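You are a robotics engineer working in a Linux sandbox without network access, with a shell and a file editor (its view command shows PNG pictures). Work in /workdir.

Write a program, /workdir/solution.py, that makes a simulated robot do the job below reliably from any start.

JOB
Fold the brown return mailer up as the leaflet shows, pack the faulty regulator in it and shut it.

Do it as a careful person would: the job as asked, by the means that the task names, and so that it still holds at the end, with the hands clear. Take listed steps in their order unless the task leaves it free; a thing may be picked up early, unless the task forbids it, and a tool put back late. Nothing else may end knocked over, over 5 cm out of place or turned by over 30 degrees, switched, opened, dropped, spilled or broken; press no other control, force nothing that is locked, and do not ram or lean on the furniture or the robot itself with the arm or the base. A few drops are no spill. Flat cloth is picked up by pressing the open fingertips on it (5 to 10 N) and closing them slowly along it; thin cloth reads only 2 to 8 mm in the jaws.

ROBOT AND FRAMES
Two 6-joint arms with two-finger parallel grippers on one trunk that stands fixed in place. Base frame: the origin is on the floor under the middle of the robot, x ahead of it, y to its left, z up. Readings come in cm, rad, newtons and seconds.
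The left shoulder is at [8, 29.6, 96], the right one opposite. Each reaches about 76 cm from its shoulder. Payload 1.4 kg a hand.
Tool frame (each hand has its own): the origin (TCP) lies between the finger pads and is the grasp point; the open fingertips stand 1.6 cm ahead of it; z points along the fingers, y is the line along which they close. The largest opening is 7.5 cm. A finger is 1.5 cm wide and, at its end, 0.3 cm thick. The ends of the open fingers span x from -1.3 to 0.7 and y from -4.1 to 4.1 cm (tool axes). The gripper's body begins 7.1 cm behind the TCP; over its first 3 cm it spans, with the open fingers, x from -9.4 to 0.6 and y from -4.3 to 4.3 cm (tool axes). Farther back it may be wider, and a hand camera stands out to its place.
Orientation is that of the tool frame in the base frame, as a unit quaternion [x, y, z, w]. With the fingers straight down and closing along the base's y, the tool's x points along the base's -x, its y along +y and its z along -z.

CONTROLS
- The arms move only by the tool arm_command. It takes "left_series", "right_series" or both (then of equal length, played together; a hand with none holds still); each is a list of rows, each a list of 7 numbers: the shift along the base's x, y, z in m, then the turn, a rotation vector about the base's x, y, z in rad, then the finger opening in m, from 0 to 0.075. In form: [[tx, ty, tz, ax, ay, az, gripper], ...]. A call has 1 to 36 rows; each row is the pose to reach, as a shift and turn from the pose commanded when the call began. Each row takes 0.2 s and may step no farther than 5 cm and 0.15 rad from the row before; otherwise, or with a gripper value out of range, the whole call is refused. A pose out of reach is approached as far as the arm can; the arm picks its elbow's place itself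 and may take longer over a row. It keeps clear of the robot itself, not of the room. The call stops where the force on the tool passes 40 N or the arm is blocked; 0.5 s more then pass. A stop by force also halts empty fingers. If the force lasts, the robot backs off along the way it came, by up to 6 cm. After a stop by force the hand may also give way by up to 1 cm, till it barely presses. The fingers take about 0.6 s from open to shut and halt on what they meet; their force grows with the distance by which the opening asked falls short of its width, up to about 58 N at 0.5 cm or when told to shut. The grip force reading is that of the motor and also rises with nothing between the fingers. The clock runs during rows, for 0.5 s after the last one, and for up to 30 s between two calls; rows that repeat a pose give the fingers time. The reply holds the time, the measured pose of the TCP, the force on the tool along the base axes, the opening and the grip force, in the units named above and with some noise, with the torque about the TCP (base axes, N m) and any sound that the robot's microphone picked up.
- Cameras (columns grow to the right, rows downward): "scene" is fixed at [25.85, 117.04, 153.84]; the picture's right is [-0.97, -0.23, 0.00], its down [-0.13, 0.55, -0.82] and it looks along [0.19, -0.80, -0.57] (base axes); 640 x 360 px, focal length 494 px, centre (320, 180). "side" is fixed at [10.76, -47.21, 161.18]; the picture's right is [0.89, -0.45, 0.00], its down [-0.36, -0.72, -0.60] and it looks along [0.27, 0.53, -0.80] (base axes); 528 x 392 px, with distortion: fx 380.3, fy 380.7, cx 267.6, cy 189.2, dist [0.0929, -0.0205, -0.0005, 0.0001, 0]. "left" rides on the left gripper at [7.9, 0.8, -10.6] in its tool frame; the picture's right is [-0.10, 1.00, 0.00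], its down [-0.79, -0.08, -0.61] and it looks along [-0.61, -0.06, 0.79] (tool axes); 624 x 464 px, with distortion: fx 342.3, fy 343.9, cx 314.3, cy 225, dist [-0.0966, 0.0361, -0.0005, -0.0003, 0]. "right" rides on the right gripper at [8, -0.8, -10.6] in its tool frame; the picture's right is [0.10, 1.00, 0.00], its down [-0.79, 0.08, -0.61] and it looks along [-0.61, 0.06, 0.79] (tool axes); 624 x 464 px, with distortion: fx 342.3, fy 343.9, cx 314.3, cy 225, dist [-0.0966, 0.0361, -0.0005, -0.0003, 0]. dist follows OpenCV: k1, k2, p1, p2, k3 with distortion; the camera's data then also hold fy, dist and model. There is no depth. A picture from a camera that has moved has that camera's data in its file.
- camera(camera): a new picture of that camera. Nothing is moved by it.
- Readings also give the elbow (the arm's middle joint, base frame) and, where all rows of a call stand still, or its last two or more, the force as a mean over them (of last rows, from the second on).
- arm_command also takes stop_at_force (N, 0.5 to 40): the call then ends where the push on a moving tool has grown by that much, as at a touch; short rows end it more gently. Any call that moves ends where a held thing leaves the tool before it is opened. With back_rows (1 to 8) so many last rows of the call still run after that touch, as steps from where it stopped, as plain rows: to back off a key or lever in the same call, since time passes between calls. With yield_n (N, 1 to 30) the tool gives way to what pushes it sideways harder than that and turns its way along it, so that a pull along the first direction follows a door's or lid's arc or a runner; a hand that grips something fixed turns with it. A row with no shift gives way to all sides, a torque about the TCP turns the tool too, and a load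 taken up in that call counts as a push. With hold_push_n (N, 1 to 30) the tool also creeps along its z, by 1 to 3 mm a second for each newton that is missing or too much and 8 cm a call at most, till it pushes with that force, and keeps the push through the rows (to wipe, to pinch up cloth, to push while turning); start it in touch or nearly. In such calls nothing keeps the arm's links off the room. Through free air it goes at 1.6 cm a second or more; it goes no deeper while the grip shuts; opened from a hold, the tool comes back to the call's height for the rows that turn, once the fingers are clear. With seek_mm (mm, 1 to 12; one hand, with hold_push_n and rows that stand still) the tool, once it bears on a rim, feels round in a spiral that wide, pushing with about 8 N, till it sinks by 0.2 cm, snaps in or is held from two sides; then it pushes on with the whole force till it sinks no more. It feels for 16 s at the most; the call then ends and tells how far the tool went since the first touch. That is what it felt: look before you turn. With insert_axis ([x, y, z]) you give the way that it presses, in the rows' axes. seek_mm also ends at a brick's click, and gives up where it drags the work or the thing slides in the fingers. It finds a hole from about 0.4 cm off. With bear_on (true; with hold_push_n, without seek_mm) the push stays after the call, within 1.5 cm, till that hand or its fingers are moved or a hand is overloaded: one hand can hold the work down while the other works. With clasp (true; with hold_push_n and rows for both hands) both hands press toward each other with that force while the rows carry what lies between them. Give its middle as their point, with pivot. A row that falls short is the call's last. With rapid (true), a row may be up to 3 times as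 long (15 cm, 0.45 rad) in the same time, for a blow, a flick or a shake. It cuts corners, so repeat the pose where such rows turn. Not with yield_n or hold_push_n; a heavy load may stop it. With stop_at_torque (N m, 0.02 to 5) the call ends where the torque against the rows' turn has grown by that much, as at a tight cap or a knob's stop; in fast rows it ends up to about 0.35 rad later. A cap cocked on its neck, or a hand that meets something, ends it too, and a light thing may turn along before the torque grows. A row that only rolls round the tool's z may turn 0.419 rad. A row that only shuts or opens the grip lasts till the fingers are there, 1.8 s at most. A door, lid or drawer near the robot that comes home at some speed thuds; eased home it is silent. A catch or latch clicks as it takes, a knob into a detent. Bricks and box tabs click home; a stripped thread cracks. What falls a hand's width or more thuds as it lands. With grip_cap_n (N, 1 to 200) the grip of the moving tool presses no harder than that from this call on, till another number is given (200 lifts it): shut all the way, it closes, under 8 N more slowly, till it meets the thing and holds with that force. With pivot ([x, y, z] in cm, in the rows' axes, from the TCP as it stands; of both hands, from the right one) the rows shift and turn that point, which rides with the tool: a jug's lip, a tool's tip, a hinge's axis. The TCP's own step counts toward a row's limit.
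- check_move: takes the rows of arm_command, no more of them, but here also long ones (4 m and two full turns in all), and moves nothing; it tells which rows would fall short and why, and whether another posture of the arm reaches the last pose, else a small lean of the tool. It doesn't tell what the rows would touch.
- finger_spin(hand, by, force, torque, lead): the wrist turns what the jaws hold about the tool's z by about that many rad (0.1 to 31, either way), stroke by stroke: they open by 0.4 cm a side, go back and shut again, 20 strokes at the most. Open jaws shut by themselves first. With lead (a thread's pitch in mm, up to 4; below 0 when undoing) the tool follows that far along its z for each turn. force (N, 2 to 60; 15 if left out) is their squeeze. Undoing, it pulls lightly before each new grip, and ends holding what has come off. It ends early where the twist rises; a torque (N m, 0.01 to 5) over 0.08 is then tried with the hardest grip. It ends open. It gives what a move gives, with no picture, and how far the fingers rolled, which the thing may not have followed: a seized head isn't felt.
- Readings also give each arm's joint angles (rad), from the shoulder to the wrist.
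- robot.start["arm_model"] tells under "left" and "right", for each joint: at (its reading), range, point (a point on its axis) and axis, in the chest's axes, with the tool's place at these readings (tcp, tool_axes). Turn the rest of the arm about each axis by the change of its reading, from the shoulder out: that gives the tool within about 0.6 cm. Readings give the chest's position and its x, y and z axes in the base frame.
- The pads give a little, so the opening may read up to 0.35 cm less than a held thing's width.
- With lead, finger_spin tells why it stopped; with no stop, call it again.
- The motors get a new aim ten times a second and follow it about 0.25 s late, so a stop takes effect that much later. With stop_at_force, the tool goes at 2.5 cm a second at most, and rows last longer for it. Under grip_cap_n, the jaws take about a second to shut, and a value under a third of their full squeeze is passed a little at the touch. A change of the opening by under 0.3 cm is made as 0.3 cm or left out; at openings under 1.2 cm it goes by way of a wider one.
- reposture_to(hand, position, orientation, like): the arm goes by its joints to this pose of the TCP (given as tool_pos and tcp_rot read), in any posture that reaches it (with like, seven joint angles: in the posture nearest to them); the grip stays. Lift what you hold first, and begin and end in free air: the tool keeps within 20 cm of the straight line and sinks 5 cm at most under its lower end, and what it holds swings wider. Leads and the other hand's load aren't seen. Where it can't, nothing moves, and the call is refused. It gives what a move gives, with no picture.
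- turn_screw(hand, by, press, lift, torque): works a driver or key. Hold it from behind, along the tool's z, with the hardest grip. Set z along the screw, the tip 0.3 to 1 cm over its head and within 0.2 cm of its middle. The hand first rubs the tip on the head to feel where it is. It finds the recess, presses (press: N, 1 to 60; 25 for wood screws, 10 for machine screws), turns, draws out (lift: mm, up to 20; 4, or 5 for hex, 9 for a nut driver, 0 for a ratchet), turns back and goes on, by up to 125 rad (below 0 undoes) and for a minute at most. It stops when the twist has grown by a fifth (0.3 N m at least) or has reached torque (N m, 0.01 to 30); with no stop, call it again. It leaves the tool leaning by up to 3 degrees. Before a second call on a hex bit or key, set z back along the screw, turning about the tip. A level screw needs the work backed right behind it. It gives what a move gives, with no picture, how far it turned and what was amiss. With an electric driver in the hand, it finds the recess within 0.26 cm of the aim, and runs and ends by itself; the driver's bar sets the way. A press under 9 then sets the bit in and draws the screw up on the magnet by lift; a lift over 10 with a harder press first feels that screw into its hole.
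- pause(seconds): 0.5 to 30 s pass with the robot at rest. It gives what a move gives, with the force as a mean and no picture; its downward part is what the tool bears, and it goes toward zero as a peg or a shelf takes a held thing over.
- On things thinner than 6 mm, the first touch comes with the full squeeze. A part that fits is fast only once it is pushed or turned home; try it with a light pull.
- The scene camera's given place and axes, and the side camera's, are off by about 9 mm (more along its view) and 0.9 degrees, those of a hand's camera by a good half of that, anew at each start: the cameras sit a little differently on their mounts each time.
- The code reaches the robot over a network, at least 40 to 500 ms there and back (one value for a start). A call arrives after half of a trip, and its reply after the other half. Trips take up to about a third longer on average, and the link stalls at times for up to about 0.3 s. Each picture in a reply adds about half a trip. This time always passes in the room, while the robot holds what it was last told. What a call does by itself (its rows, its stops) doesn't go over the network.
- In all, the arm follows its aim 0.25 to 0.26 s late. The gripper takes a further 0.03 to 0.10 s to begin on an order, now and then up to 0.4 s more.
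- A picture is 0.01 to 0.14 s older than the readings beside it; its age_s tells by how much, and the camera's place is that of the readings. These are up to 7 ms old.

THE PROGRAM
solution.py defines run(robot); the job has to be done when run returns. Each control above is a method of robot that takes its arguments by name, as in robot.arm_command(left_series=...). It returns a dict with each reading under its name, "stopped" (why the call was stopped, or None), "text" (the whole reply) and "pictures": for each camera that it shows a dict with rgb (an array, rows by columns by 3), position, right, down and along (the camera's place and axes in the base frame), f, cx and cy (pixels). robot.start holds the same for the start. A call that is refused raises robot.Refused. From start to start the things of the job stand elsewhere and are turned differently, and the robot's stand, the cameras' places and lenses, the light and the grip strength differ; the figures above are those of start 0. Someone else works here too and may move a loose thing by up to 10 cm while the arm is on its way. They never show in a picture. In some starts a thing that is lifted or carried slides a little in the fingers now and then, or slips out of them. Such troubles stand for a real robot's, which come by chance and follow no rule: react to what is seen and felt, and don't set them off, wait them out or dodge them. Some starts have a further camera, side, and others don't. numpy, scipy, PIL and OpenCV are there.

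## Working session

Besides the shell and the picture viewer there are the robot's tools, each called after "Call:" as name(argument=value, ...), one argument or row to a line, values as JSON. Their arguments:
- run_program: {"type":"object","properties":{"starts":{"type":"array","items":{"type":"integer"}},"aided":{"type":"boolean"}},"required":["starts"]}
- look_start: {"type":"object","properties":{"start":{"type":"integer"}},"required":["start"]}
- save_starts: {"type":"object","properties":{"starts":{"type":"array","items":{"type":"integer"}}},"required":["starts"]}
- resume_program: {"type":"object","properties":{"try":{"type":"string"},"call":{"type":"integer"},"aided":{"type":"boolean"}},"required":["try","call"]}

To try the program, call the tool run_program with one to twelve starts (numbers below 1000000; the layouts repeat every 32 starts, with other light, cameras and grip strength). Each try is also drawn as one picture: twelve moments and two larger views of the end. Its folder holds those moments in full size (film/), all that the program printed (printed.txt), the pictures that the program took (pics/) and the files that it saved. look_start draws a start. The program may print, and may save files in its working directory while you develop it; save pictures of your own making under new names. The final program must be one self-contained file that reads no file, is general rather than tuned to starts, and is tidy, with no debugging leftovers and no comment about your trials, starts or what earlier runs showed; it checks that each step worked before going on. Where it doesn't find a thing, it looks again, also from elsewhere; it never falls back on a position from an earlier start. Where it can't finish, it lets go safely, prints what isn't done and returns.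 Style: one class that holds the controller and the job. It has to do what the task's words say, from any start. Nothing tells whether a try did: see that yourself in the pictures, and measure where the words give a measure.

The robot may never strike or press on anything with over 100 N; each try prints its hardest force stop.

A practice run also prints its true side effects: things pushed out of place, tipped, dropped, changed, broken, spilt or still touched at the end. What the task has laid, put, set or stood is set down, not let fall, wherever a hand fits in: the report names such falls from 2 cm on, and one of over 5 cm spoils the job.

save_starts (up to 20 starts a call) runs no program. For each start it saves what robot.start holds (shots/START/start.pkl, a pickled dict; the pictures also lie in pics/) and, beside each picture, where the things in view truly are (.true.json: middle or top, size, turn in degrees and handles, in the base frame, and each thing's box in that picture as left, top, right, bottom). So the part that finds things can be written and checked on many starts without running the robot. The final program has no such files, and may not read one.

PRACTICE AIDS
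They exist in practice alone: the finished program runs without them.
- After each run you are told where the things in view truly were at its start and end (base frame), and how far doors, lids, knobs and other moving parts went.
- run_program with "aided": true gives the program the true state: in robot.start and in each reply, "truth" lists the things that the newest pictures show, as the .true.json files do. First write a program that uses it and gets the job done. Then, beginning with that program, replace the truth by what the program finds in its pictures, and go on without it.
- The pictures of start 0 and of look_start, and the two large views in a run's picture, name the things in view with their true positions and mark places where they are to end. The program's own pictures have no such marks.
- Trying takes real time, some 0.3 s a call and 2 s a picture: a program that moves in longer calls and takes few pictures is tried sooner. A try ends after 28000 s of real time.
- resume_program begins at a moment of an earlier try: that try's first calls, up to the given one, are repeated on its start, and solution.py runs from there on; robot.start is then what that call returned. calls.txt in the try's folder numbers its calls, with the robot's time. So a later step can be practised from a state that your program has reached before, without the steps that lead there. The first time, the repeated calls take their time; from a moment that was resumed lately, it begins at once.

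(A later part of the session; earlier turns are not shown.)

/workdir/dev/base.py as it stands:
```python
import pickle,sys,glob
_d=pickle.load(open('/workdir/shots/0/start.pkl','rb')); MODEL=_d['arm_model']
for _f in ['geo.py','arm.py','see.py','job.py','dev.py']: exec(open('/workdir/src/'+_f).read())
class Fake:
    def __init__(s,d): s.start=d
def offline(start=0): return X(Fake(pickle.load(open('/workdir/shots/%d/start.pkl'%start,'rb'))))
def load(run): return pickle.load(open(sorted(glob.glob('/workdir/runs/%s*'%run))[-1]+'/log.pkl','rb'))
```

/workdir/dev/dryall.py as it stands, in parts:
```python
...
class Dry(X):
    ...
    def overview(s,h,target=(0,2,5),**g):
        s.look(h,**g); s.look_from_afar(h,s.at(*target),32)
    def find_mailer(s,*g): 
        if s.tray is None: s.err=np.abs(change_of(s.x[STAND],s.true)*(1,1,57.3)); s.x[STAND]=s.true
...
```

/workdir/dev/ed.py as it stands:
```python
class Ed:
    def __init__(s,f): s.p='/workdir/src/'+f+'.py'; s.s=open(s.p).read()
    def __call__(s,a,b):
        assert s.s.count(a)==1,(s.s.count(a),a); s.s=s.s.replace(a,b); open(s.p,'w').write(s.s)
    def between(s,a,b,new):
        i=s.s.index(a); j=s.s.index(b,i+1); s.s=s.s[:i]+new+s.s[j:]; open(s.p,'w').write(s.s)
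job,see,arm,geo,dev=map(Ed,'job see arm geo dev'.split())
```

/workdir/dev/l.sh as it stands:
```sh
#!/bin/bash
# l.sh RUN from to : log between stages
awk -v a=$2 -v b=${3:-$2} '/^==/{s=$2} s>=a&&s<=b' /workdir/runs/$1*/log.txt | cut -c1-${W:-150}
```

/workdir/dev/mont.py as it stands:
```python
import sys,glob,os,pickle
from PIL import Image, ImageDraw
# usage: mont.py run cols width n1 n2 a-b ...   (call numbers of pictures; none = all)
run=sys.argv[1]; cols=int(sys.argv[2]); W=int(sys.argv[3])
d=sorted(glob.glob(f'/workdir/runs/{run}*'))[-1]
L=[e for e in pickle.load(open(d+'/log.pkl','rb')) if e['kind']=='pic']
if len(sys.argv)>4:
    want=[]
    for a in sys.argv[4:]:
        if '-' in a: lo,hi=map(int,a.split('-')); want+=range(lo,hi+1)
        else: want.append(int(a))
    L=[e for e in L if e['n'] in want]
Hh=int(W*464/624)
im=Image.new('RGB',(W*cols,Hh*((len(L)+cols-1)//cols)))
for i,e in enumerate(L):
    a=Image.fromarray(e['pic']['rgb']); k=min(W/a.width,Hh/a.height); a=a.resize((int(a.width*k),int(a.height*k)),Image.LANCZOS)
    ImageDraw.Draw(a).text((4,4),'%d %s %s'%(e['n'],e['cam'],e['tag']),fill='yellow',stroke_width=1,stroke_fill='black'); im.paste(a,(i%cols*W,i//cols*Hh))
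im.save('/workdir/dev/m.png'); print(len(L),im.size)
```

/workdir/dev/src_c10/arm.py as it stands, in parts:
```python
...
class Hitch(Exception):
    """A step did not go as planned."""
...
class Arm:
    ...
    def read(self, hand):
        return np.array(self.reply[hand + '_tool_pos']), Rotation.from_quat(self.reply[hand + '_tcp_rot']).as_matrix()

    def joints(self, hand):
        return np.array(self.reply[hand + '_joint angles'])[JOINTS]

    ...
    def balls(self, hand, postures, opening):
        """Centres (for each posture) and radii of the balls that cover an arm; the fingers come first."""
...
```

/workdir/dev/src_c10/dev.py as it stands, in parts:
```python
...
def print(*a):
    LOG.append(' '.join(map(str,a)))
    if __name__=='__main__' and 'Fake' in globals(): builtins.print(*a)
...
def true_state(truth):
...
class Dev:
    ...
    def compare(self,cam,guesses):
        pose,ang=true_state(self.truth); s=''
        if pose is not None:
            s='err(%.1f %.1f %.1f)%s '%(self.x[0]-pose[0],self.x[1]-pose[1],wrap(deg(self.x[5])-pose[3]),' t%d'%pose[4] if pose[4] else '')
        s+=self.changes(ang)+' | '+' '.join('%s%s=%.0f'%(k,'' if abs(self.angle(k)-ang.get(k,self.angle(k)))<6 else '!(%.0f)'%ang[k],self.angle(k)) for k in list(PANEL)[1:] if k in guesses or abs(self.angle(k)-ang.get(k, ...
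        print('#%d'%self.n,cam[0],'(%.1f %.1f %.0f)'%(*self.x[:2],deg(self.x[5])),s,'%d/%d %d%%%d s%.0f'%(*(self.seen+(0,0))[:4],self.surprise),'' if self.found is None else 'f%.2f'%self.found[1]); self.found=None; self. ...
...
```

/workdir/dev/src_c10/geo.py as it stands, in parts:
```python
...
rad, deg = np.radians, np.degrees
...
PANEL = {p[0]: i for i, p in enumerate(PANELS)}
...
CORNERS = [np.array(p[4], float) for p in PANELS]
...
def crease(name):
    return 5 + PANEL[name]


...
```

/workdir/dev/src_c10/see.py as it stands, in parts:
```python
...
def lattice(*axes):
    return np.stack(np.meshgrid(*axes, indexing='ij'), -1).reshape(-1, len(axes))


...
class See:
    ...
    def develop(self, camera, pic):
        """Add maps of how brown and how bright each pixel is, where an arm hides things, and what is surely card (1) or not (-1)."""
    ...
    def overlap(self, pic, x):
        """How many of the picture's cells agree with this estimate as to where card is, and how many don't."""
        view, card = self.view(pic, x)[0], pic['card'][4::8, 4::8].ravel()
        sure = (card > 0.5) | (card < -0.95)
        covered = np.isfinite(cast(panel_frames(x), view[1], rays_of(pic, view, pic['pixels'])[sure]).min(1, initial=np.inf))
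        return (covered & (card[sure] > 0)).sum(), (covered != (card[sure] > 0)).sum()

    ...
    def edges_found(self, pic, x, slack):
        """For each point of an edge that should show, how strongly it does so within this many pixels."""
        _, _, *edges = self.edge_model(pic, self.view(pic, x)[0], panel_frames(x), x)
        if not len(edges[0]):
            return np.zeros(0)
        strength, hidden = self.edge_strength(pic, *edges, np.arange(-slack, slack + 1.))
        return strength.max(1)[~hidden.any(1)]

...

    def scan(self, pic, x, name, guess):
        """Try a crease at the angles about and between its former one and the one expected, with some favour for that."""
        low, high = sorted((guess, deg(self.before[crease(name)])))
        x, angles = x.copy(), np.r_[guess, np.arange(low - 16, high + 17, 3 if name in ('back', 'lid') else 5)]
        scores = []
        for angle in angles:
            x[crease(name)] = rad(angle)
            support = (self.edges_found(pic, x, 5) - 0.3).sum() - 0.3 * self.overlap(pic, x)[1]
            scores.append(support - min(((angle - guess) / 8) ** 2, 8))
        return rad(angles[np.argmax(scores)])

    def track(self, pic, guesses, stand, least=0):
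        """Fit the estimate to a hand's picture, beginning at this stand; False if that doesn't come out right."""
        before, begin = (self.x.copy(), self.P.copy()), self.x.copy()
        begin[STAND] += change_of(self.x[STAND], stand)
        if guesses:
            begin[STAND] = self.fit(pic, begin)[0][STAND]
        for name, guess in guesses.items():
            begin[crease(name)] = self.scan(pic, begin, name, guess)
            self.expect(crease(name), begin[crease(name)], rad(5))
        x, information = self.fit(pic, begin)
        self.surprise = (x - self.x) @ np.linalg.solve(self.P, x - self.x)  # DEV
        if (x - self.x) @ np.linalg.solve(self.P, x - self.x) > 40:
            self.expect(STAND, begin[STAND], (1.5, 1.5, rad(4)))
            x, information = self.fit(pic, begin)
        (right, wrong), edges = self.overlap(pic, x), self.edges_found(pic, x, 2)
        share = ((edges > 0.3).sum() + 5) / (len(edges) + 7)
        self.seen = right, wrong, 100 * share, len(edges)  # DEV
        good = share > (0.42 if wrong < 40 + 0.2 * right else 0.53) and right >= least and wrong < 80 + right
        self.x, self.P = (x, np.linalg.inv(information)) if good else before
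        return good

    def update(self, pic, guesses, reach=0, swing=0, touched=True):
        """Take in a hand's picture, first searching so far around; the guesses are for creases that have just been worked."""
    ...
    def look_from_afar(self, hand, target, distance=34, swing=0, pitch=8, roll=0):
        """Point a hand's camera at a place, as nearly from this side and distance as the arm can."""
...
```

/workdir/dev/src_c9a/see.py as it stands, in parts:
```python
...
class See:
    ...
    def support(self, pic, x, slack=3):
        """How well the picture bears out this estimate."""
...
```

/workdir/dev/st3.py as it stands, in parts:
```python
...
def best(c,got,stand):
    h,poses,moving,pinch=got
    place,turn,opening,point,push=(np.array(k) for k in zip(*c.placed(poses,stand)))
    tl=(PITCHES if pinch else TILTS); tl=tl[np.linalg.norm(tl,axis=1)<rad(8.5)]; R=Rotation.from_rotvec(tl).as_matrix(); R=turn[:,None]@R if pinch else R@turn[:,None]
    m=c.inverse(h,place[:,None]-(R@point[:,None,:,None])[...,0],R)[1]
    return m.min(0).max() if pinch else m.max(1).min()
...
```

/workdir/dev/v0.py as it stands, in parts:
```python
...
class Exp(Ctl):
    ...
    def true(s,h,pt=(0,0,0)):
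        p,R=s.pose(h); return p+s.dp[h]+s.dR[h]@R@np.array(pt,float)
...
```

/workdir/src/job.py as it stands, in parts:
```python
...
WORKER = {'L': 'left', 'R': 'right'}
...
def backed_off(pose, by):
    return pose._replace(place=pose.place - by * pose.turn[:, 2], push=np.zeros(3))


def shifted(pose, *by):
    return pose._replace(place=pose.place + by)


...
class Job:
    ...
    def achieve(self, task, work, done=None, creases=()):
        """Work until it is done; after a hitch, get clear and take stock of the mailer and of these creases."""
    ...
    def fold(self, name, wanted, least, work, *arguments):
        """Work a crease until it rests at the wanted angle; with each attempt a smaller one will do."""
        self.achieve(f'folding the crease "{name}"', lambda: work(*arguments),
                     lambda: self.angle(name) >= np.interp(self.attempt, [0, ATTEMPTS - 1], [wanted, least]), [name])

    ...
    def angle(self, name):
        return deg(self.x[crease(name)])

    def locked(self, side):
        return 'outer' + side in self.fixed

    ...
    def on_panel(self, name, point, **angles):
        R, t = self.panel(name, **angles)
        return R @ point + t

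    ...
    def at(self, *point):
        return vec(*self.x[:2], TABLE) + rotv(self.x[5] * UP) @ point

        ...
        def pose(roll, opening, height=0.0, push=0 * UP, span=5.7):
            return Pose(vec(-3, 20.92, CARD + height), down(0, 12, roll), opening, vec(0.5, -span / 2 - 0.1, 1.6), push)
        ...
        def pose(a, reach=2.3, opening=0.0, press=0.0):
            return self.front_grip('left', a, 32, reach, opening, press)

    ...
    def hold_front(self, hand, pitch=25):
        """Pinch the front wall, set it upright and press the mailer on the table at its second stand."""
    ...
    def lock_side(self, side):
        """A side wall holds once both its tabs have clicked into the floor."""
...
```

```bash
cd /workdir && cat > dev/gaps.py <<'EOF'
exec(open('/workdir/dev/base.py').read())
import builtins,os
c=offline(21)
for d in sorted(sum([glob.glob('/workdir/runs/%s*'%a) for a in sys.argv[1:]],[])):
    L=pickle.load(open(d+'/log.pkl','rb')); best={}
    for e in L:
        st=pickle.loads(e['state'])['stage']; c.reply=e['r']
        a,ra=c.balls('right',c.joints('right')[None],e['r']['right_width']); b,rb=c.balls('left',c.joints('left')[None],e['r']['left_width'])
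        D=(np.linalg.norm(a[0][:,None]-b[0][None],axis=-1)-ra[:,None]-rb[None]).min()
        best[st]=min(best.get(st,99),D)
    builtins.print(os.path.basename(d),' '.join('%d:%.1f'%kv for kv in best.items() if kv[1]<4))
EOF
python3 dev/gaps.py 067 073 083; cat dev/dryall.py | head -40
```

```text
067_start0 11:1.6 12:1.7 17:4.0
067_start2 5:3.9
067_start4 11:1.3 12:1.6
067_start6 11:2.7 12:2.6
067_start8 11:1.5 12:1.9
067_start9 1:3.8 11:0.7 12:1.7
073_start11 12:1.2 13:1.3
073_start12 12:0.9 13:0.8 18:3.9
073_start13 12:1.1 13:2.3
073_start14 10:3.9 12:1.5 13:2.1
073_start15 12:2.8 13:3.8
073_start16 10:4.0 12:1.1 13:1.3 18:3.6
083_start17 2:2.1 12:1.3 13:1.3 18:3.6
083_start18 12:2.8 13:2.2
083_start19 8:4.0 10:3.8 12:0.5
083_start20 12:0.8 13:1.8
083_start22 12:1.1
083_start23 10:3.5 12:0.8 13:1.2
"""offline dry run of the whole job with ideal physics: reach, clearance, strokes"""
exec(open('/workdir/dev/base.py').read())
import json,io,contextlib,time,os
class Refused(Exception): pass
Fake.Refused=Refused
class Dry(X):
    adrift=property(lambda s:set(),lambda s,v:None)
    def note(s,*a,**k): pass
    def restate(s): pass
    def wait(s,t): pass
    def check_pinch(s,h): pass
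    def insist(s,*a): pass
    def picture(s,h): return None
    def find_label(s,p): return s.regulator
    def calibrate(s,v): pass
    def look(s,h,**g):
        for k,v in g.items(): s.x[crease(k)]=rad(v)
    def overview(s,h,target=(0,2,5),**g):
        s.look(h,**g); s.look_from_afar(h,s.at(*target),32)
    def find_mailer(s,*g): 
        if s.tray is None: s.err=np.abs(change_of(s.x[STAND],s.true)*(1,1,57.3)); s.x[STAND]=s.true
    def find_regulator(s):
        if s.regulator is None: s.regulator=s.reg
        s.look_from_afar('right',vec(*s.regulator[:2],77),22,pitch=-8)
        s.obstacles['regulator']=vec(*s.regulator[:2]-4,TABLE),vec(*s.regulator[:2]+4,TABLE+3.8)
    def drag(s,c,**k):
        X.drag(s,c); s.strokes+=1; s.minroom=min(s.minroom,s.room(s.x[STAND],OUTLINE))
    def go(s,ways,**k):
        for h,w in ways.items():
            rows=s.rows(h,w,3,.13); p,R,g=rows[-1]; s.aim[h]=p,R; s.opening[h]=g
            q=s.inverse(h,p,R)[0]+s.x[OFFSET[h]]
            s.reply=dict(s.reply); s.reply[h+'_tool_pos']=p; s.reply[h+'_tcp_rot']=Rotation.from_matrix(R).as_quat(); s.reply[h+'_joint angles']=np.insert(q,2,0); s.reply[h+'_width']=5.08 if g==0 and sys._getframe(2).f_code.co_name=='pack' else g
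            s.clicks=2
    def plan(s,h,poses,moving=None,*a,**k):
        f=sys._getframe(1); f=f.f_back if f.f_code.co_name=='approach' else f
        try: return X.plan(s,h,poses,moving,*a,**k)
        finally:
            key=f.f_code.co_name+str(f.f_locals.get('name',f.f_locals.get('side','')))+h[0]
            s.worst[key]=s.planned
def dry(n):
```

```bash
cd /workdir && cat > dev/e.py <<'EOF'
exec(open('/workdir/dev/ed.py').read())
see.between("    def scan(self, pic, x, name, guess):","    def track(",'''    def support(self, pic, x, names, angles):
        """How well the picture bears out the estimate x with these creases at these angles."""
        x = x.copy()
        x[[crease(name) for name in names]] = rad(angles)
        return (self.edges_found(pic, x, 5) - 0.3).sum() - 0.3 * self.overlap(pic, x)[1]

    def scan(self, pic, x, name, guess):
        """Try a crease at the angles about and between its former one and the one expected, with some favour for that."""
        low, high = sorted((guess, deg(self.before[crease(name)])))
        angles = np.r_[guess, np.arange(low - 16, high + 17, 3 if name in ('back', 'lid') else 5)]
        return rad(max(angles, key=lambda angle: self.support(pic, x, [name], angle) - min(((angle - guess) / 8) ** 2, 8)))

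    def likeliest(self, pic, names):
        """The angles of these creases, anywhere from flat to upright, that explain the picture best."""
        cases = lattice(*[np.linspace(0, 90, count) for count in ([19], [10, 7], [10, 4, 5])[len(names) - 1]])
        return dict(zip(names, max(cases, key=lambda angles: self.support(pic, self.x, names, angles))))

''')
EOF
python3 dev/e.py; cat > dev/t.py <<'EOF'
exec(open('/workdir/dev/base.py').read())
import builtins,time
names=['outerR','topR','innerR']
for run,ns in (('083_start19',(211,218,238,258)),('083_start22',(246,253,273,288)),('073_start15',(249,295))):
    L=load(run)
    for n in ns:
        c=offline(21); i=[k for k,e in enumerate(L) if e['n']==n][0]; e=L[i]
        c.__dict__.update(pickle.loads(L[i-1]['state'])); c.reply=e['r']; pic=c.develop(e['cam'],e['pic']); t=time.time()
        c.update(pic,{},6,16)
        g=c.likeliest(pic,names); t=time.time()-t; ok=c.update(pic,g,6,16); ang={}
        for f in L[:i+1]:
            if f['kind']=='pic': ang.update(true_state(f['truth'])[1])
        builtins.print(run,n,e['cam'],ok,np.array(list(g.values())).round(),'->',[round(c.angle(k)) for k in names],'true',[round(ang.get(k,-99)) for k in names],c.seen,'%.1fs'%t)
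EOF
python3 dev/t.py
```

```text
083_start19 211 left True [30. 60. 22.] -> [37, 54, 21] true [89, 98, 24] (np.int64(943), np.int64(11), np.float64(85.4721549636804), 406) 4.6s
083_start19 218 right True [40. 30. 45.] -> [38, 30, 45] true [39, 98, 24] (np.int64(571), np.int64(7), np.float64(86.34361233480176), 220) 2.8s
083_start19 238 right True [40. 30. 45.] -> [38, 30, 45] true [40, 47, 24] (np.int64(597), np.int64(3), np.float64(86.11111111111111), 209) 3.3s
083_start19 258 right True [40. 30. 45.] -> [39, 30, 45] true [40, 47, 24] (np.int64(573), np.int64(11), np.float64(85.97285067873304), 214) 3.7s
083_start22 246 left True [40. 60. 22.] -> [45, 57, 18] true [0, 53, 18] (np.int64(814), np.int64(6), np.float64(80.33980582524272), 405) 5.0s
083_start22 253 right True [40. 30. 68.] -> [44, 25, 65] true [48, 53, 18] (np.int64(728), np.int64(3), np.float64(71.08433734939759), 242) 4.5s
083_start22 273 right True [50. 60.  0.] -> [47, 65, 4] true [48, 53, 18] (np.int64(708), np.int64(2), np.float64(75.0), 241) 3.8s
083_start22 288 right True [50. 60.  0.] -> [47, 65, 4] true [48, 53, 18] (np.int64(750), np.int64(5), np.float64(72.98387096774194), 241) 3.2s
073_start15 249 right True [ 0. 90. 90.] -> [0, 93, 88] true [0, 0, 0] (np.int64(546), np.int64(3), np.float64(81.25), 281) 3.1s
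073_start15 295 right True [90. 60. 90.] -> [88, 60, 88] true [90, 77, 102] (np.int64(448), np.int64(2), np.float64(82.00692041522491), 282) 4.5s
```

```bash
cd /workdir && cat > dev/t.py <<'EOF'
exec(open('/workdir/dev/base.py').read())
import builtins,time
names=['outerR','topR','innerR']
for run,ns in (('073_start15',(249,)),('083_start19',(189,238))):
    L=load(run)
    for n in ns:
        c=offline(21); i=[k for k,e in enumerate(L) if e['n']==n][0]; e=L[i]
        c.__dict__.update(pickle.loads(L[i-1]['state'])); c.reply=e['r']; pic=c.develop(e['cam'],e['pic']); t=time.time()
        c.update(pic,{},6,16)
        for a in ((0,0,0),(0,90,90),(40,47,24),(40,30,45)):
            x=c.x.copy(); x[[crease(k) for k in names]]=rad(a); ed=c.edges_found(pic,x,5)
            builtins.print(n,a,'%.1f'%c.support(pic,c.x,names,a),len(ed),c.overlap(pic,x))
EOF
python3 dev/t.py; python3 dev/mont.py 073_start15 2 620 249 295
```

```text
249 (0, 0, 0) 111.0 264 (np.int64(546), np.int64(3))
249 (0, 90, 90) 114.0 273 (np.int64(546), np.int64(3))
249 (40, 47, 24) 72.2 256 (np.int64(544), np.int64(36))
249 (40, 30, 45) 72.4 255 (np.int64(544), np.int64(38))
189 (0, 0, 0) 102.0 224 (np.int64(729), np.int64(12))
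189 (0, 90, 90) 102.0 224 (np.int64(729), np.int64(12))
189 (40, 47, 24) 94.3 232 (np.int64(730), np.int64(11))
189 (40, 30, 45) 94.6 231 (np.int64(730), np.int64(11))
238 (0, 0, 0) 80.6 191 (np.int64(583), np.int64(19))
238 (0, 90, 90) 80.6 191 (np.int64(583), np.int64(19))
238 (40, 47, 24) 92.5 199 (np.int64(598), np.int64(4))
238 (40, 30, 45) 91.7 197 (np.int64(598), np.int64(4))
2 (1240, 461)
```

View /workdir/dev/m.png

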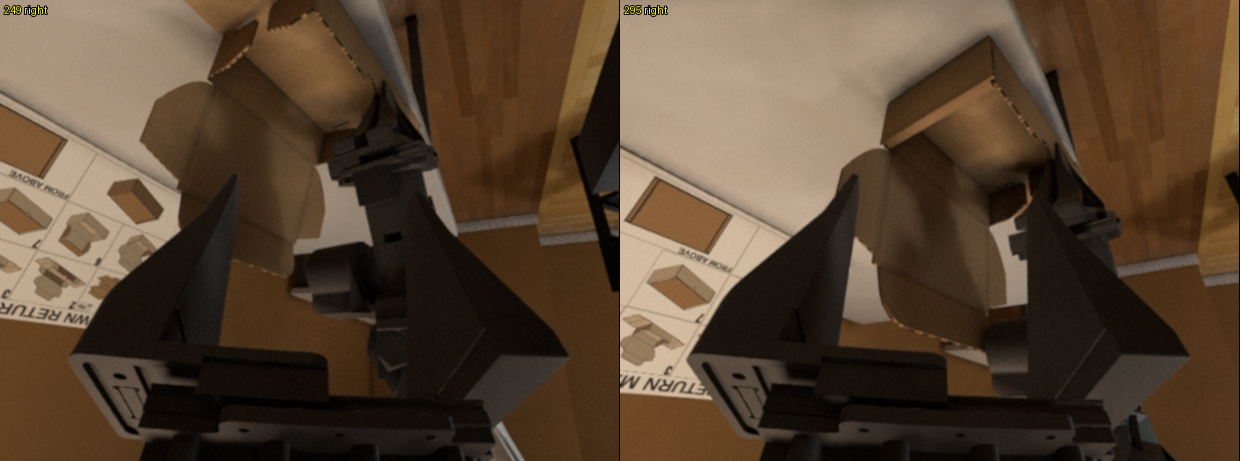

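```bash
cd /workdir && cat > dev/e.py <<'EOF'
exec(open('/workdir/dev/ed.py').read())
see.between("    def likeliest(self, pic, names):","    def track(",'''    def likeliest(self, pic, names):
        """The angles of these creases, anywhere from flat to upright, that explain the picture best."""
        cases = lattice(*[np.linspace(0, 90, count) for count in ([19], [10, 7], [10, 4, 5])[len(names) - 1]])
        changes = np.abs(cases - deg(self.x[[crease(name) for name in names]])).mean(1)
        scores = [self.support(pic, self.x, names, angles) for angles in cases] - changes / 20
        return dict(zip(names, cases[scores.argmax()]))

''')
job("""                self.achieve('rolling in a side wall', lambda: self.lock_side(side), lambda: self.locked(side),
                             ['outer' + side, 'top' + side, 'inner' + side])""","""                self.achieve('rolling in a side wall', lambda: self.lock_side(side), lambda: self.locked(side),
                             **{'outer' + side: 50, 'top' + side: 50, 'inner' + side: 50})""")
job("            self.fold('lid', 85, 82, self.shut_lid)","            self.achieve('shutting the lid', self.shut_lid, lambda: self.angle('lid') > 84, lid=55, tuck=60)")
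job('''    def achieve(self, task, work, done=None, creases=()):
        """Work until it is done; after a hitch, get clear and take stock of the mailer and of these creases."""''','''    def achieve(self, task, work, done=None, **creases):
        """Work until it is done; after a hitch, get clear and look anew at the mailer and at the creases, which may be left so."""''')
job('''                    self.find_mailer(creases)
                    upset = False''','''                    self.find_mailer(**creases)
                    if creases:
                        self.take_stock(*creases)
                    upset = False''')
job("[wanted, least]), [name])","[wanted, least]), **{name: wanted})")
job('''    def find_mailer(self, creases=()):
        """Look for the mailer, first where it was and then all over the table; these creases may or may not have been folded."""
        cases = [{name: deg(x[crease(name)]) for name in creases} for x in (self.x, self.before)][:1 + bool(creases)]
''','''    def find_mailer(self, **creases):
        """Look for the mailer, first where it was and then all over the table; these creases may or may not have been folded."""
        cases = [{name: deg(x[crease(name)]) for name in creases} for x in (self.x, self.before) if creases] + [creases]
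''')
job('''    # ---- common moves
''','''    def take_stock(self, *names):
        """Find how these creases stand, whatever has become of them."""
        hand, middle = WORKER.get(names[0][-1], 'left'), CORNERS[PANEL[names[0]]].mean(0) * (1, 1, 0)
        pic = self.look_from_afar(hand, self.at(*self.on_panel(names[0], middle)), 32)
        self.update(pic, {}, 6, 16)
        guesses = self.likeliest(pic, names)
        found = self.update(pic, guesses, 6, 16)
        self.compare(hand, guesses)  # DEV
        if not found:
            raise Hitch('the mailer is not as expected')

    # ---- common moves
''')
job("            self.overview(hand, (s * 8, 0, 3), **{outer: 53, top: 55, inner: 65})","            self.take_stock(outer, top, inner)")
job('''        if self.attempt or self.angle('lid') > 20:
            self.overview(hand, lid=self.angle('lid'), tuck=55)
''','')
job("        self.overview(hand, lid=90)","        self.take_stock('lid', 'tuck')")
job('''                way = [shifted(begin, 0, 0, 4), begin, shifted(begin, -s * 2.7, 0, 0)]
''','''                way = [shifted(begin, 0, 0, 4), begin, shifted(begin, -s * 2.7, 0, 0)]
                way = way if rest < 15 else [backed_off(pose(rest, bend, behind=2), 4)]
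''')
job('''        self.hold_front(holder)
        if not self.fixed:''','''        self.hold_front(holder, 35)
        if not self.fixed:''')
arm("- other_radii).min(-1) - 1]","- other_radii).min(-1) - 1.8]")
dev("    def achieve(self,task,work,done=None,creases=()):","    def achieve(self,task,work,done=None,**creases):")
dev("Job.achieve(self,task,work,done,creases)","Job.achieve(self,task,work,done,**creases)")
EOF
python3 dev/e.py; sed -n 40,80p dev/dryall.py
```

```text
def dry(n):
    c=Dry(Fake(pickle.load(open('/workdir/shots/%d/start.pkl'%n,'rb'))))
    T={t['name']:t for f in glob.glob('/workdir/shots/%d/**/*.true.json'%n,recursive=True) for t in (lambda d:d if isinstance(d,list) else d['things'])(json.load(open(f)))}
    m,r=T['brown return mailer'],T['faulty regulator']
    c.true=vec(*m['centre'][:2],rad(m['yaw'])); c.reg=vec(*r['centre'][:2],rad(r['yaw'])); c.strokes=0; c.minroom=99; c.worst={}
    return c
if __name__=='__main__':
  for n in map(int,sys.argv[1:]):
    c=dry(n); out=io.StringIO(); t=time.time()
    with contextlib.redirect_stdout(out): c.do_job()
    out.write('\n'.join(LOG)); LOG.clear(); L=out.getvalue().split('\n'); open('/workdir/dev/dry%d.txt'%n,'w').write(out.getvalue())
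    print(n,'err',c.err.round(),'e%.0f'%c.edge,'A',c.first_stand()[:2],'B',c.second_stand()*(1,1,57.3),'str',c.strokes,'room %.1f'%c.minroom,'%.0fs'%(time.time()-t),[l for l in L if l.startswith('Not done')],
          ' '.join('%s:%.0f/%.2f/%.1f'%(k,*v) for k,v in c.worst.items() if v[0]>17 or v[1]<.05 or v[2]<-1))
```

```bash
cd /workdir && sed -i 's/^    def find_mailer(s,\*g): $/    def take_stock(s,*n): s.look_from_afar(WORKER.get(n[0][-1],"left"),s.at(*s.on_panel(n[0],CORNERS[PANEL[n[0]]].mean(0)*(1,1,0))),32)\n    def find_mailer(s,*g,**k): /' dev/dryall.py && sed -i "s/if v\[0\]>17 or v\[1\]<.05 or v\[2\]<-1))/if v[0]>17 or v[1]<.05 or v[2]<-1 or 'roll' in k))/" dev/dryall.py && (python3 dev/dryall.py 19 22 15 8 > dev/d1.txt 2>&1 & python3 dev/dryall.py 0 23 30 26 > dev/d2.txt 2>&1; wait; cat dev/d1.txt dev/d2.txt | cut -c1-330)
```

```text
19 err [0. 2. 0.] e32 A [43. 15.] B [ 42.    11.   -84.01] str 3 room 4.6 31s [] roll_inRr:0/0.81/0.8 roll_inLl:4/0.63/0.4
22 err [2. 3. 1.] e22 A [38.5 15. ] B [ 42.    11.   -84.01] str 3 room 3.8 28s [] raise_front_wallr:4/0.51/-1.3 roll_inRr:12/0.86/-0.2 roll_inLl:4/0.63/0.4
15 err [1. 2. 0.] e32 A [43. 20.] B [ 41.17  16.   -82.92] str 5 room 6.1 30s [] roll_inRr:8/0.17/0.2 roll_inLl:8/0.56/0.7 packr:0/0.39/-1.0
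8 err [1. 2. 0.] e38 A [47.5 15. ] B [ 45.    11.   -87.91] str 2 room 7.6 28s [] raise_front_wallr:4/0.57/-1.3 roll_inRr:0/0.85/0.8 roll_inLl:8/0.63/0.8
0 err [1. 0. 0.] e25 A [42. 15.] B [ 42.    11.   -84.01] str 1 room 3.1 25s [] roll_inRr:8/0.69/0.6 roll_inLl:4/0.63/0.4
23 err [0. 1. 1.] e32 A [43. 17.] B [ 42.    11.   -84.01] str 3 room 0.6 28s [] raise_front_wallr:4/0.55/-1.0 roll_inRr:0/0.49/0.7 roll_inLl:4/0.63/0.4 packr:4/0.18/-1.9
30 err [1. 0. 0.] e32 A [43. 15.] B [ 42.    11.   -84.01] str 4 room -0.1 28s [] raise_front_wallr:4/0.64/-1.1 roll_inRr:0/0.68/0.8 roll_inLl:4/0.63/0.4
26 err [1. 2. 0.] e26 A [43. 15.] B [ 42.    11.   -84.01] str 3 room -0.3 30s [] raise_front_wallr:4/0.63/-1.0 roll_inRr:0/0.81/0.8 roll_inLl:4/0.63/0.4
```

```bash
cd /workdir && bash dev/l.sh 083_start17 7 7 | cut -c1-130; bash dev/l.sh 083_start22 7 7 | cut -c1-130; bash dev/l.sh 083_start18 9 9 | cut -c1-130;  bash dev/l.sh 083_start23 14 17 | cut -c1-130; bash dev/l.sh 083_start20 14 14 | cut -c1-130
```

```text
== 7 folding the crease "front" 118
#120 l (44.0 14.8 -0) err(1.0 -0.5 -1.4)  | backearL!(-23)=-30 460/8 95%227 s2 
   pinch 0.2
   plan right front tilt 4 margin 0.62 gap -0.3 19 27
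#123 r (43.7 14.7 -1) err(0.7 -0.6 -2.0)  | backearL!(-23)=-30 551/8 98%207 s4 
   plan right front tilt 4 margin 0.61 gap -0.5 19 27
#126 peek r tilt 8 back 76 lid -2 F [-2.64 -4.14  3.7 ] w 6.45
   pinch 0.0
Trouble while folding the crease "front": the fingers did not take the card
   at #129 <lambda>>raise_front_wall>check_pinch
#134 l (43.9 19.4 -2) err(0.8 -0.5 -1.3) back 83 lid 2 backearL -20 | front=-2 back!(83)=89 backearL!(-20)=-30 513/74 64%225 s84 f
#137 l (43.9 19.5 -2) err(0.8 -0.4 -1.1)  | backearL!(-20)=-30 542/62 57%243 s6 
   pinch 0.2
   plan right front tilt 0 margin 0.71 gap -0.3 19 27
#141 r (42.7 13.9 2) err(0.3 -0.4 -1.8)  | backearL!(-20)=-30 723/13 95%203 s15 
#144 peek r tilt 15 back 76 lid -3 backearL -16 F [-2.71 -2.7   2.8 ] w 6.5
   pinch 0.25
#151 peek r  front 95 back 83 lid 2 backearR -18 F [-2.37 -1.81 11.1 ] w 0.25
#153 r (43.2 14.6 3) err(0.5 -0.9 -1.8) front 55 | front=56 backearL!(-18)=-30 635/11 95%180 s13 
== 7 folding the crease "front" 138
#140 l (42.7 15.0 -0) err(1.6 -0.3 -1.3)  |  532/9 95%231 s3 
   pinch 0.21
   plan right front tilt 4 margin 0.62 gap -0.6 19 27
#143 r (42.3 14.9 -1) err(1.2 -0.4 -2.1)  |  563/4 93%215 s4 
   plan right front tilt 4 margin 0.60 gap -0.8 19 27
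#146 peek r tilt 6 back 77 lid -5 backearL -21 F [-1.86 -2.13  3.6 ] w 6.49
   pinch 0.0
Trouble while folding the crease "front": the fingers did not take the card
   at #149 <lambda>>raise_front_wall>check_pinch
#154 l (42.9 18.5 -5) err(1.8 -0.3 -1.4) back 86 lid 1 backearR -19 | front=-2 backearL!(-21)=-30 backearR!(-19)=-26 590/31 62%255
#157 l (42.7 18.7 -5) err(1.6 -0.1 -1.1)  | backearL!(-21)=-30 backearR!(-19)=-26 606/3 94%241 s4 
   pinch 0.21
#161 r (41.1 14.3 2) err(1.1 -0.3 -2.4)  | backearL!(-21)=-30 611/8 93%204 s10 
   plan right front tilt 0 margin 0.66 gap -0.0 19 27
#164 peek r tilt 16 back 76 lid -4 tuck 22 backearL -18 F [-2.69 -2.3   3.5 ] w 6.51
   pinch 0.25
#171 peek r  front 95 back 84 lid 1 tuck 20 F [-0.38  0.51 12.  ] w 0.25
#173 r (41.4 14.9 3) err(1.1 -0.9 -1.7) front 55 | front=56 backearL!(-19)=-30 634/8 88%177 s7 
== 9 folding the crease "backearR" 150
#152 r (41.9 14.3 -83) err(0.4 1.2 1.6)  |  428/13 87%157 s1 
#155 peek r  backearR 3 F [ 1.56 -1.29  1.5 ] w 0.0
#157 r (42.1 14.3 -83) err(0.6 1.2 1.4)  | back=86 backearR=1 1131/14 93%241 s4 
   not yet folding the crease "backearR" [1]
#159 r (42.0 14.5 -83) err(0.6 1.4 1.7)  |  592/8 90%194 s4 
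#162 peek r  back 78 backearR 151 F [ 2.49 -1.91  2.4 ] w 0.0
#164 r (41.9 14.4 -83) err(0.5 1.3 1.6) backearR 90 | back=78 backearR=91 1100/14 89%311 s5 
== 14 packing the regulator 243
#246 r (41.6 11.5 -82) err(-0.4 0.1 0.1)  | front=91 936/10 91%206 s2 
#249 r (41.7 11.6 -82) err(-0.3 0.2 0.2)  |  782/3 91%355 s4 f0.69
#253 reg [ 57.48  -7.78 135.53] [1.31 2.09] ([58.2, -8.5, 76.0], -45.0, 0)
   plan right None tilt 8 margin 0.16 gap -0.5 0 1
   label [57.84 -8.41  2.36] [57.48 -7.78  2.37]
   plan right None tilt 0 margin 0.15 gap -1.4 1 9
   grip 5.04
  #259 ['the right forearm leant on something, up to 6 N']
#260 peek r tilt 4  F [ 4.21 -6.92  2.  ] w 5.04
  #261 ['the right forearm leant on something, up to 7 N']
  #262 ['the right forearm leant on something, up to 6 N']
#266 reg [42.46 12.69 87.38] [1.33 2.11] ([42.8, 12.7, 75.9], 89.0, 0)
== 15 folding the crease "tuck" 266
#269 l (41.9 11.8 -80) err(-0.5 0.4 -0.3) back 89 lid -3 tuck 30 | tuck!(30)=16 549/46 91%204 s12 
   pinch 0.22
#273 r (42.2 11.7 -79) err(-0.2 0.3 0.3)  |  586/47 83%324 s55 f0.55
#275 r (42.1 11.9 -79) err(-0.3 0.5 0.6)  |  0/1 75%61 s1 
   pinch 0.2
#281 peek r  lid 2 tuck 125 F [ 1.19 -1.76  7.9 ] w 3.28
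#284 r (42.0 11.9 -79) err(-0.4 0.5 0.2)  | lid=3 tuck=72 389/16 95%231 s4 f0.47
== 16 folding the crease "wingR" 284
#286 r (42.1 11.6 -79) err(-0.3 0.3 0.4)  |  182/6 90%183 s5 
   pinch 0.2
#289 r (42.3 11.5 -79) err(-0.1 0.2 0.3) wingR 33 | lid=3 wingR=33 257/19 92%197 s8 
== 17 folding the crease "wingR" 289
#291 r (42.2 11.4 -79) err(-0.2 0.1 0.5)  |  155/2 86%39 s2 
#294 peek r  lid 16 tuck 61 F [ 2.21  0.89 -0.3 ] w 1.72
#297 r (42.0 11.7 -82) err(-0.1 0.8 0.2) lid 3 | lid=2 wingR=33 387/23 82%305 s83 f0.43
   not yet folding the crease "wingR" [33]
#299 r (41.8 11.1 -81) err(-0.3 0.2 0.3)  |  152/1 84%64 s5 
#302 peek r  wingR 156 F [ 2.63 -2.63  1.3 ] w 1.66
#305 r (41.8 11.4 -81) err(-0.3 0.4 -0.2)  | lid=1 wingR=94 351/25 80%356 s8 f0.51
== 14 packing the regulator 247
#250 r (42.1 11.3 -85) err(0.1 -1.2 -1.8)  | front=91 1101/11 86%204 s9 
#253 r (42.2 11.3 -85) err(0.2 -1.2 -1.8)  |  810/4 83%355 s6 f0.70
#257 reg [ 60.16 -13.58 124.41] [1.28 2.08] ([60.1, -11.6, 76.0], 126.0, 0)
   label [ 60.23 -13.85   2.18] [ 60.16 -13.58   2.17]
   plan right None tilt 8 margin 0.12 gap -1.8 6 9
   grip 5.07
  #263 ['the right forearm leant on something, up to 6 N']
#264 peek r tilt 7  F [ 4.53 -6.63  2.8 ] w 5.07
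  #265 ['the right forearm leant on something, up to 7 N']
  #266 ['the right forearm leant on something, up to 5 N']
#270 reg [43.28 11.46 96.21] [1.33 2.09] ([43.1, 12.2, 75.9], -82.0, 0)
```

```bash
cd /workdir && for r in runs/067_* runs/073_* runs/083_*; do echo -n "$(basename $r) "; grep -A8 'folding the crease "front"' $r/log.txt | grep -m1 "peek r" | cut -c1-70; done; python3 - <<'EOF'
import json,glob
for f in glob.glob('/workdir/shots/0/**/*.true.json',recursive=True)[:4]:
    d=json.load(open(f)); d=d if isinstance(d,list) else d['things']
    for t in d:
        if 'faulty' in t['name']: print(t)
EOF
```

```text
067_start0 #81 peek r tilt 12 back 77 F [-3.   -3.44  2.8 ] w 6.55
067_start2 067_start4 #81 peek r tilt 8 back 78 lid -3 F [-2.36 -2.96  1.6 ] w 6.44
067_start6 #101 peek r tilt 11 back 78 F [-2.05 -4.02  4.2 ] w 6.48
067_start8 #99 peek r tilt 13 back 77 lid -4 tuck 28 F [-3.48 -2.67  3.1 ] w 6.48
067_start9 #119 peek r tilt 6 back 76 tuck 7 backearL -23 F [-2.7 -2.9  2. ] w 6.
073_start11 #126 peek r tilt 8 back 78 lid -4 F [-1.66 -2.56  2.9 ] w 6.55
073_start12 #124 peek r tilt 9 back 77 lid -3 F [-1.22 -2.88  3.6 ] w 6.47
073_start13 #96 peek r tilt 9 back 77 lid -4 F [-1.63 -2.17  2.1 ] w 6.5
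073_start14 #116 peek r tilt 8 back 79 lid -7 tuck 20 F [-1.02 -2.77  2.1 ] w 6.49
073_start15 #184 peek r tilt 9 back 77 F [-4.5  -3.43  1.9 ] w 6.52
073_start16 #166 peek r tilt 9 back 77 lid -4 F [-3.66 -2.41  2.2 ] w 6.5
083_start17 #126 peek r tilt 8 back 76 lid -2 F [-2.64 -4.14  3.7 ] w 6.45
083_start18 #126 peek r tilt 9 back 78 lid -3 F [-2.87 -2.43  2.4 ] w 6.48
083_start19 #124 peek r tilt 7 back 76 lid -5 F [-2.93 -2.78  2.8 ] w 6.46
083_start20 #116 peek r tilt 10 back 78 lid -3 tuck 16 F [-1.61 -3.11  2.6 ] w 6.4
083_start22 #146 peek r tilt 6 back 77 lid -5 backearL -21 F [-1.86 -2.13  3.6 ] w
083_start23 #126 peek r tilt 7 back 79 lid -6 F [-1.79 -3.85  2.8 ] w 6.44
{'name': 'faulty regulator', 'centre': [49.6, -11.9, 76.0], 'size': [10.8, 5.2, 3.2], 'yaw': -152.0, 'tilt': 0, 'foot_top_z': [74.4, 77.6], 'box': [328, 219, 352, 242]}
{'name': 'faulty regulator', 'centre': [49.6, -11.9, 76.0], 'size': [10.8, 5.2, 3.2], 'yaw': -152.0, 'tilt': 0, 'foot_top_z': [74.4, 77.6], 'box': [332, 142, 367, 156]}
{'name': 'faulty regulator', 'centre': [49.6, -11.9, 76.0], 'size': [10.8, 5.2, 3.2], 'yaw': -152.0, 'tilt': 0, 'foot_top_z': [74.4, 77.6], 'box': [494, 197, 535, 265]}
{'name': 'faulty regulator', 'centre': [49.6, -11.9, 76.0], 'size': [10.8, 5.2, 3.2], 'yaw': -152.0, 'tilt': 0, 'foot_top_z': [74.4, 77.6], 'box': [13, 236, 96, 300]}
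```

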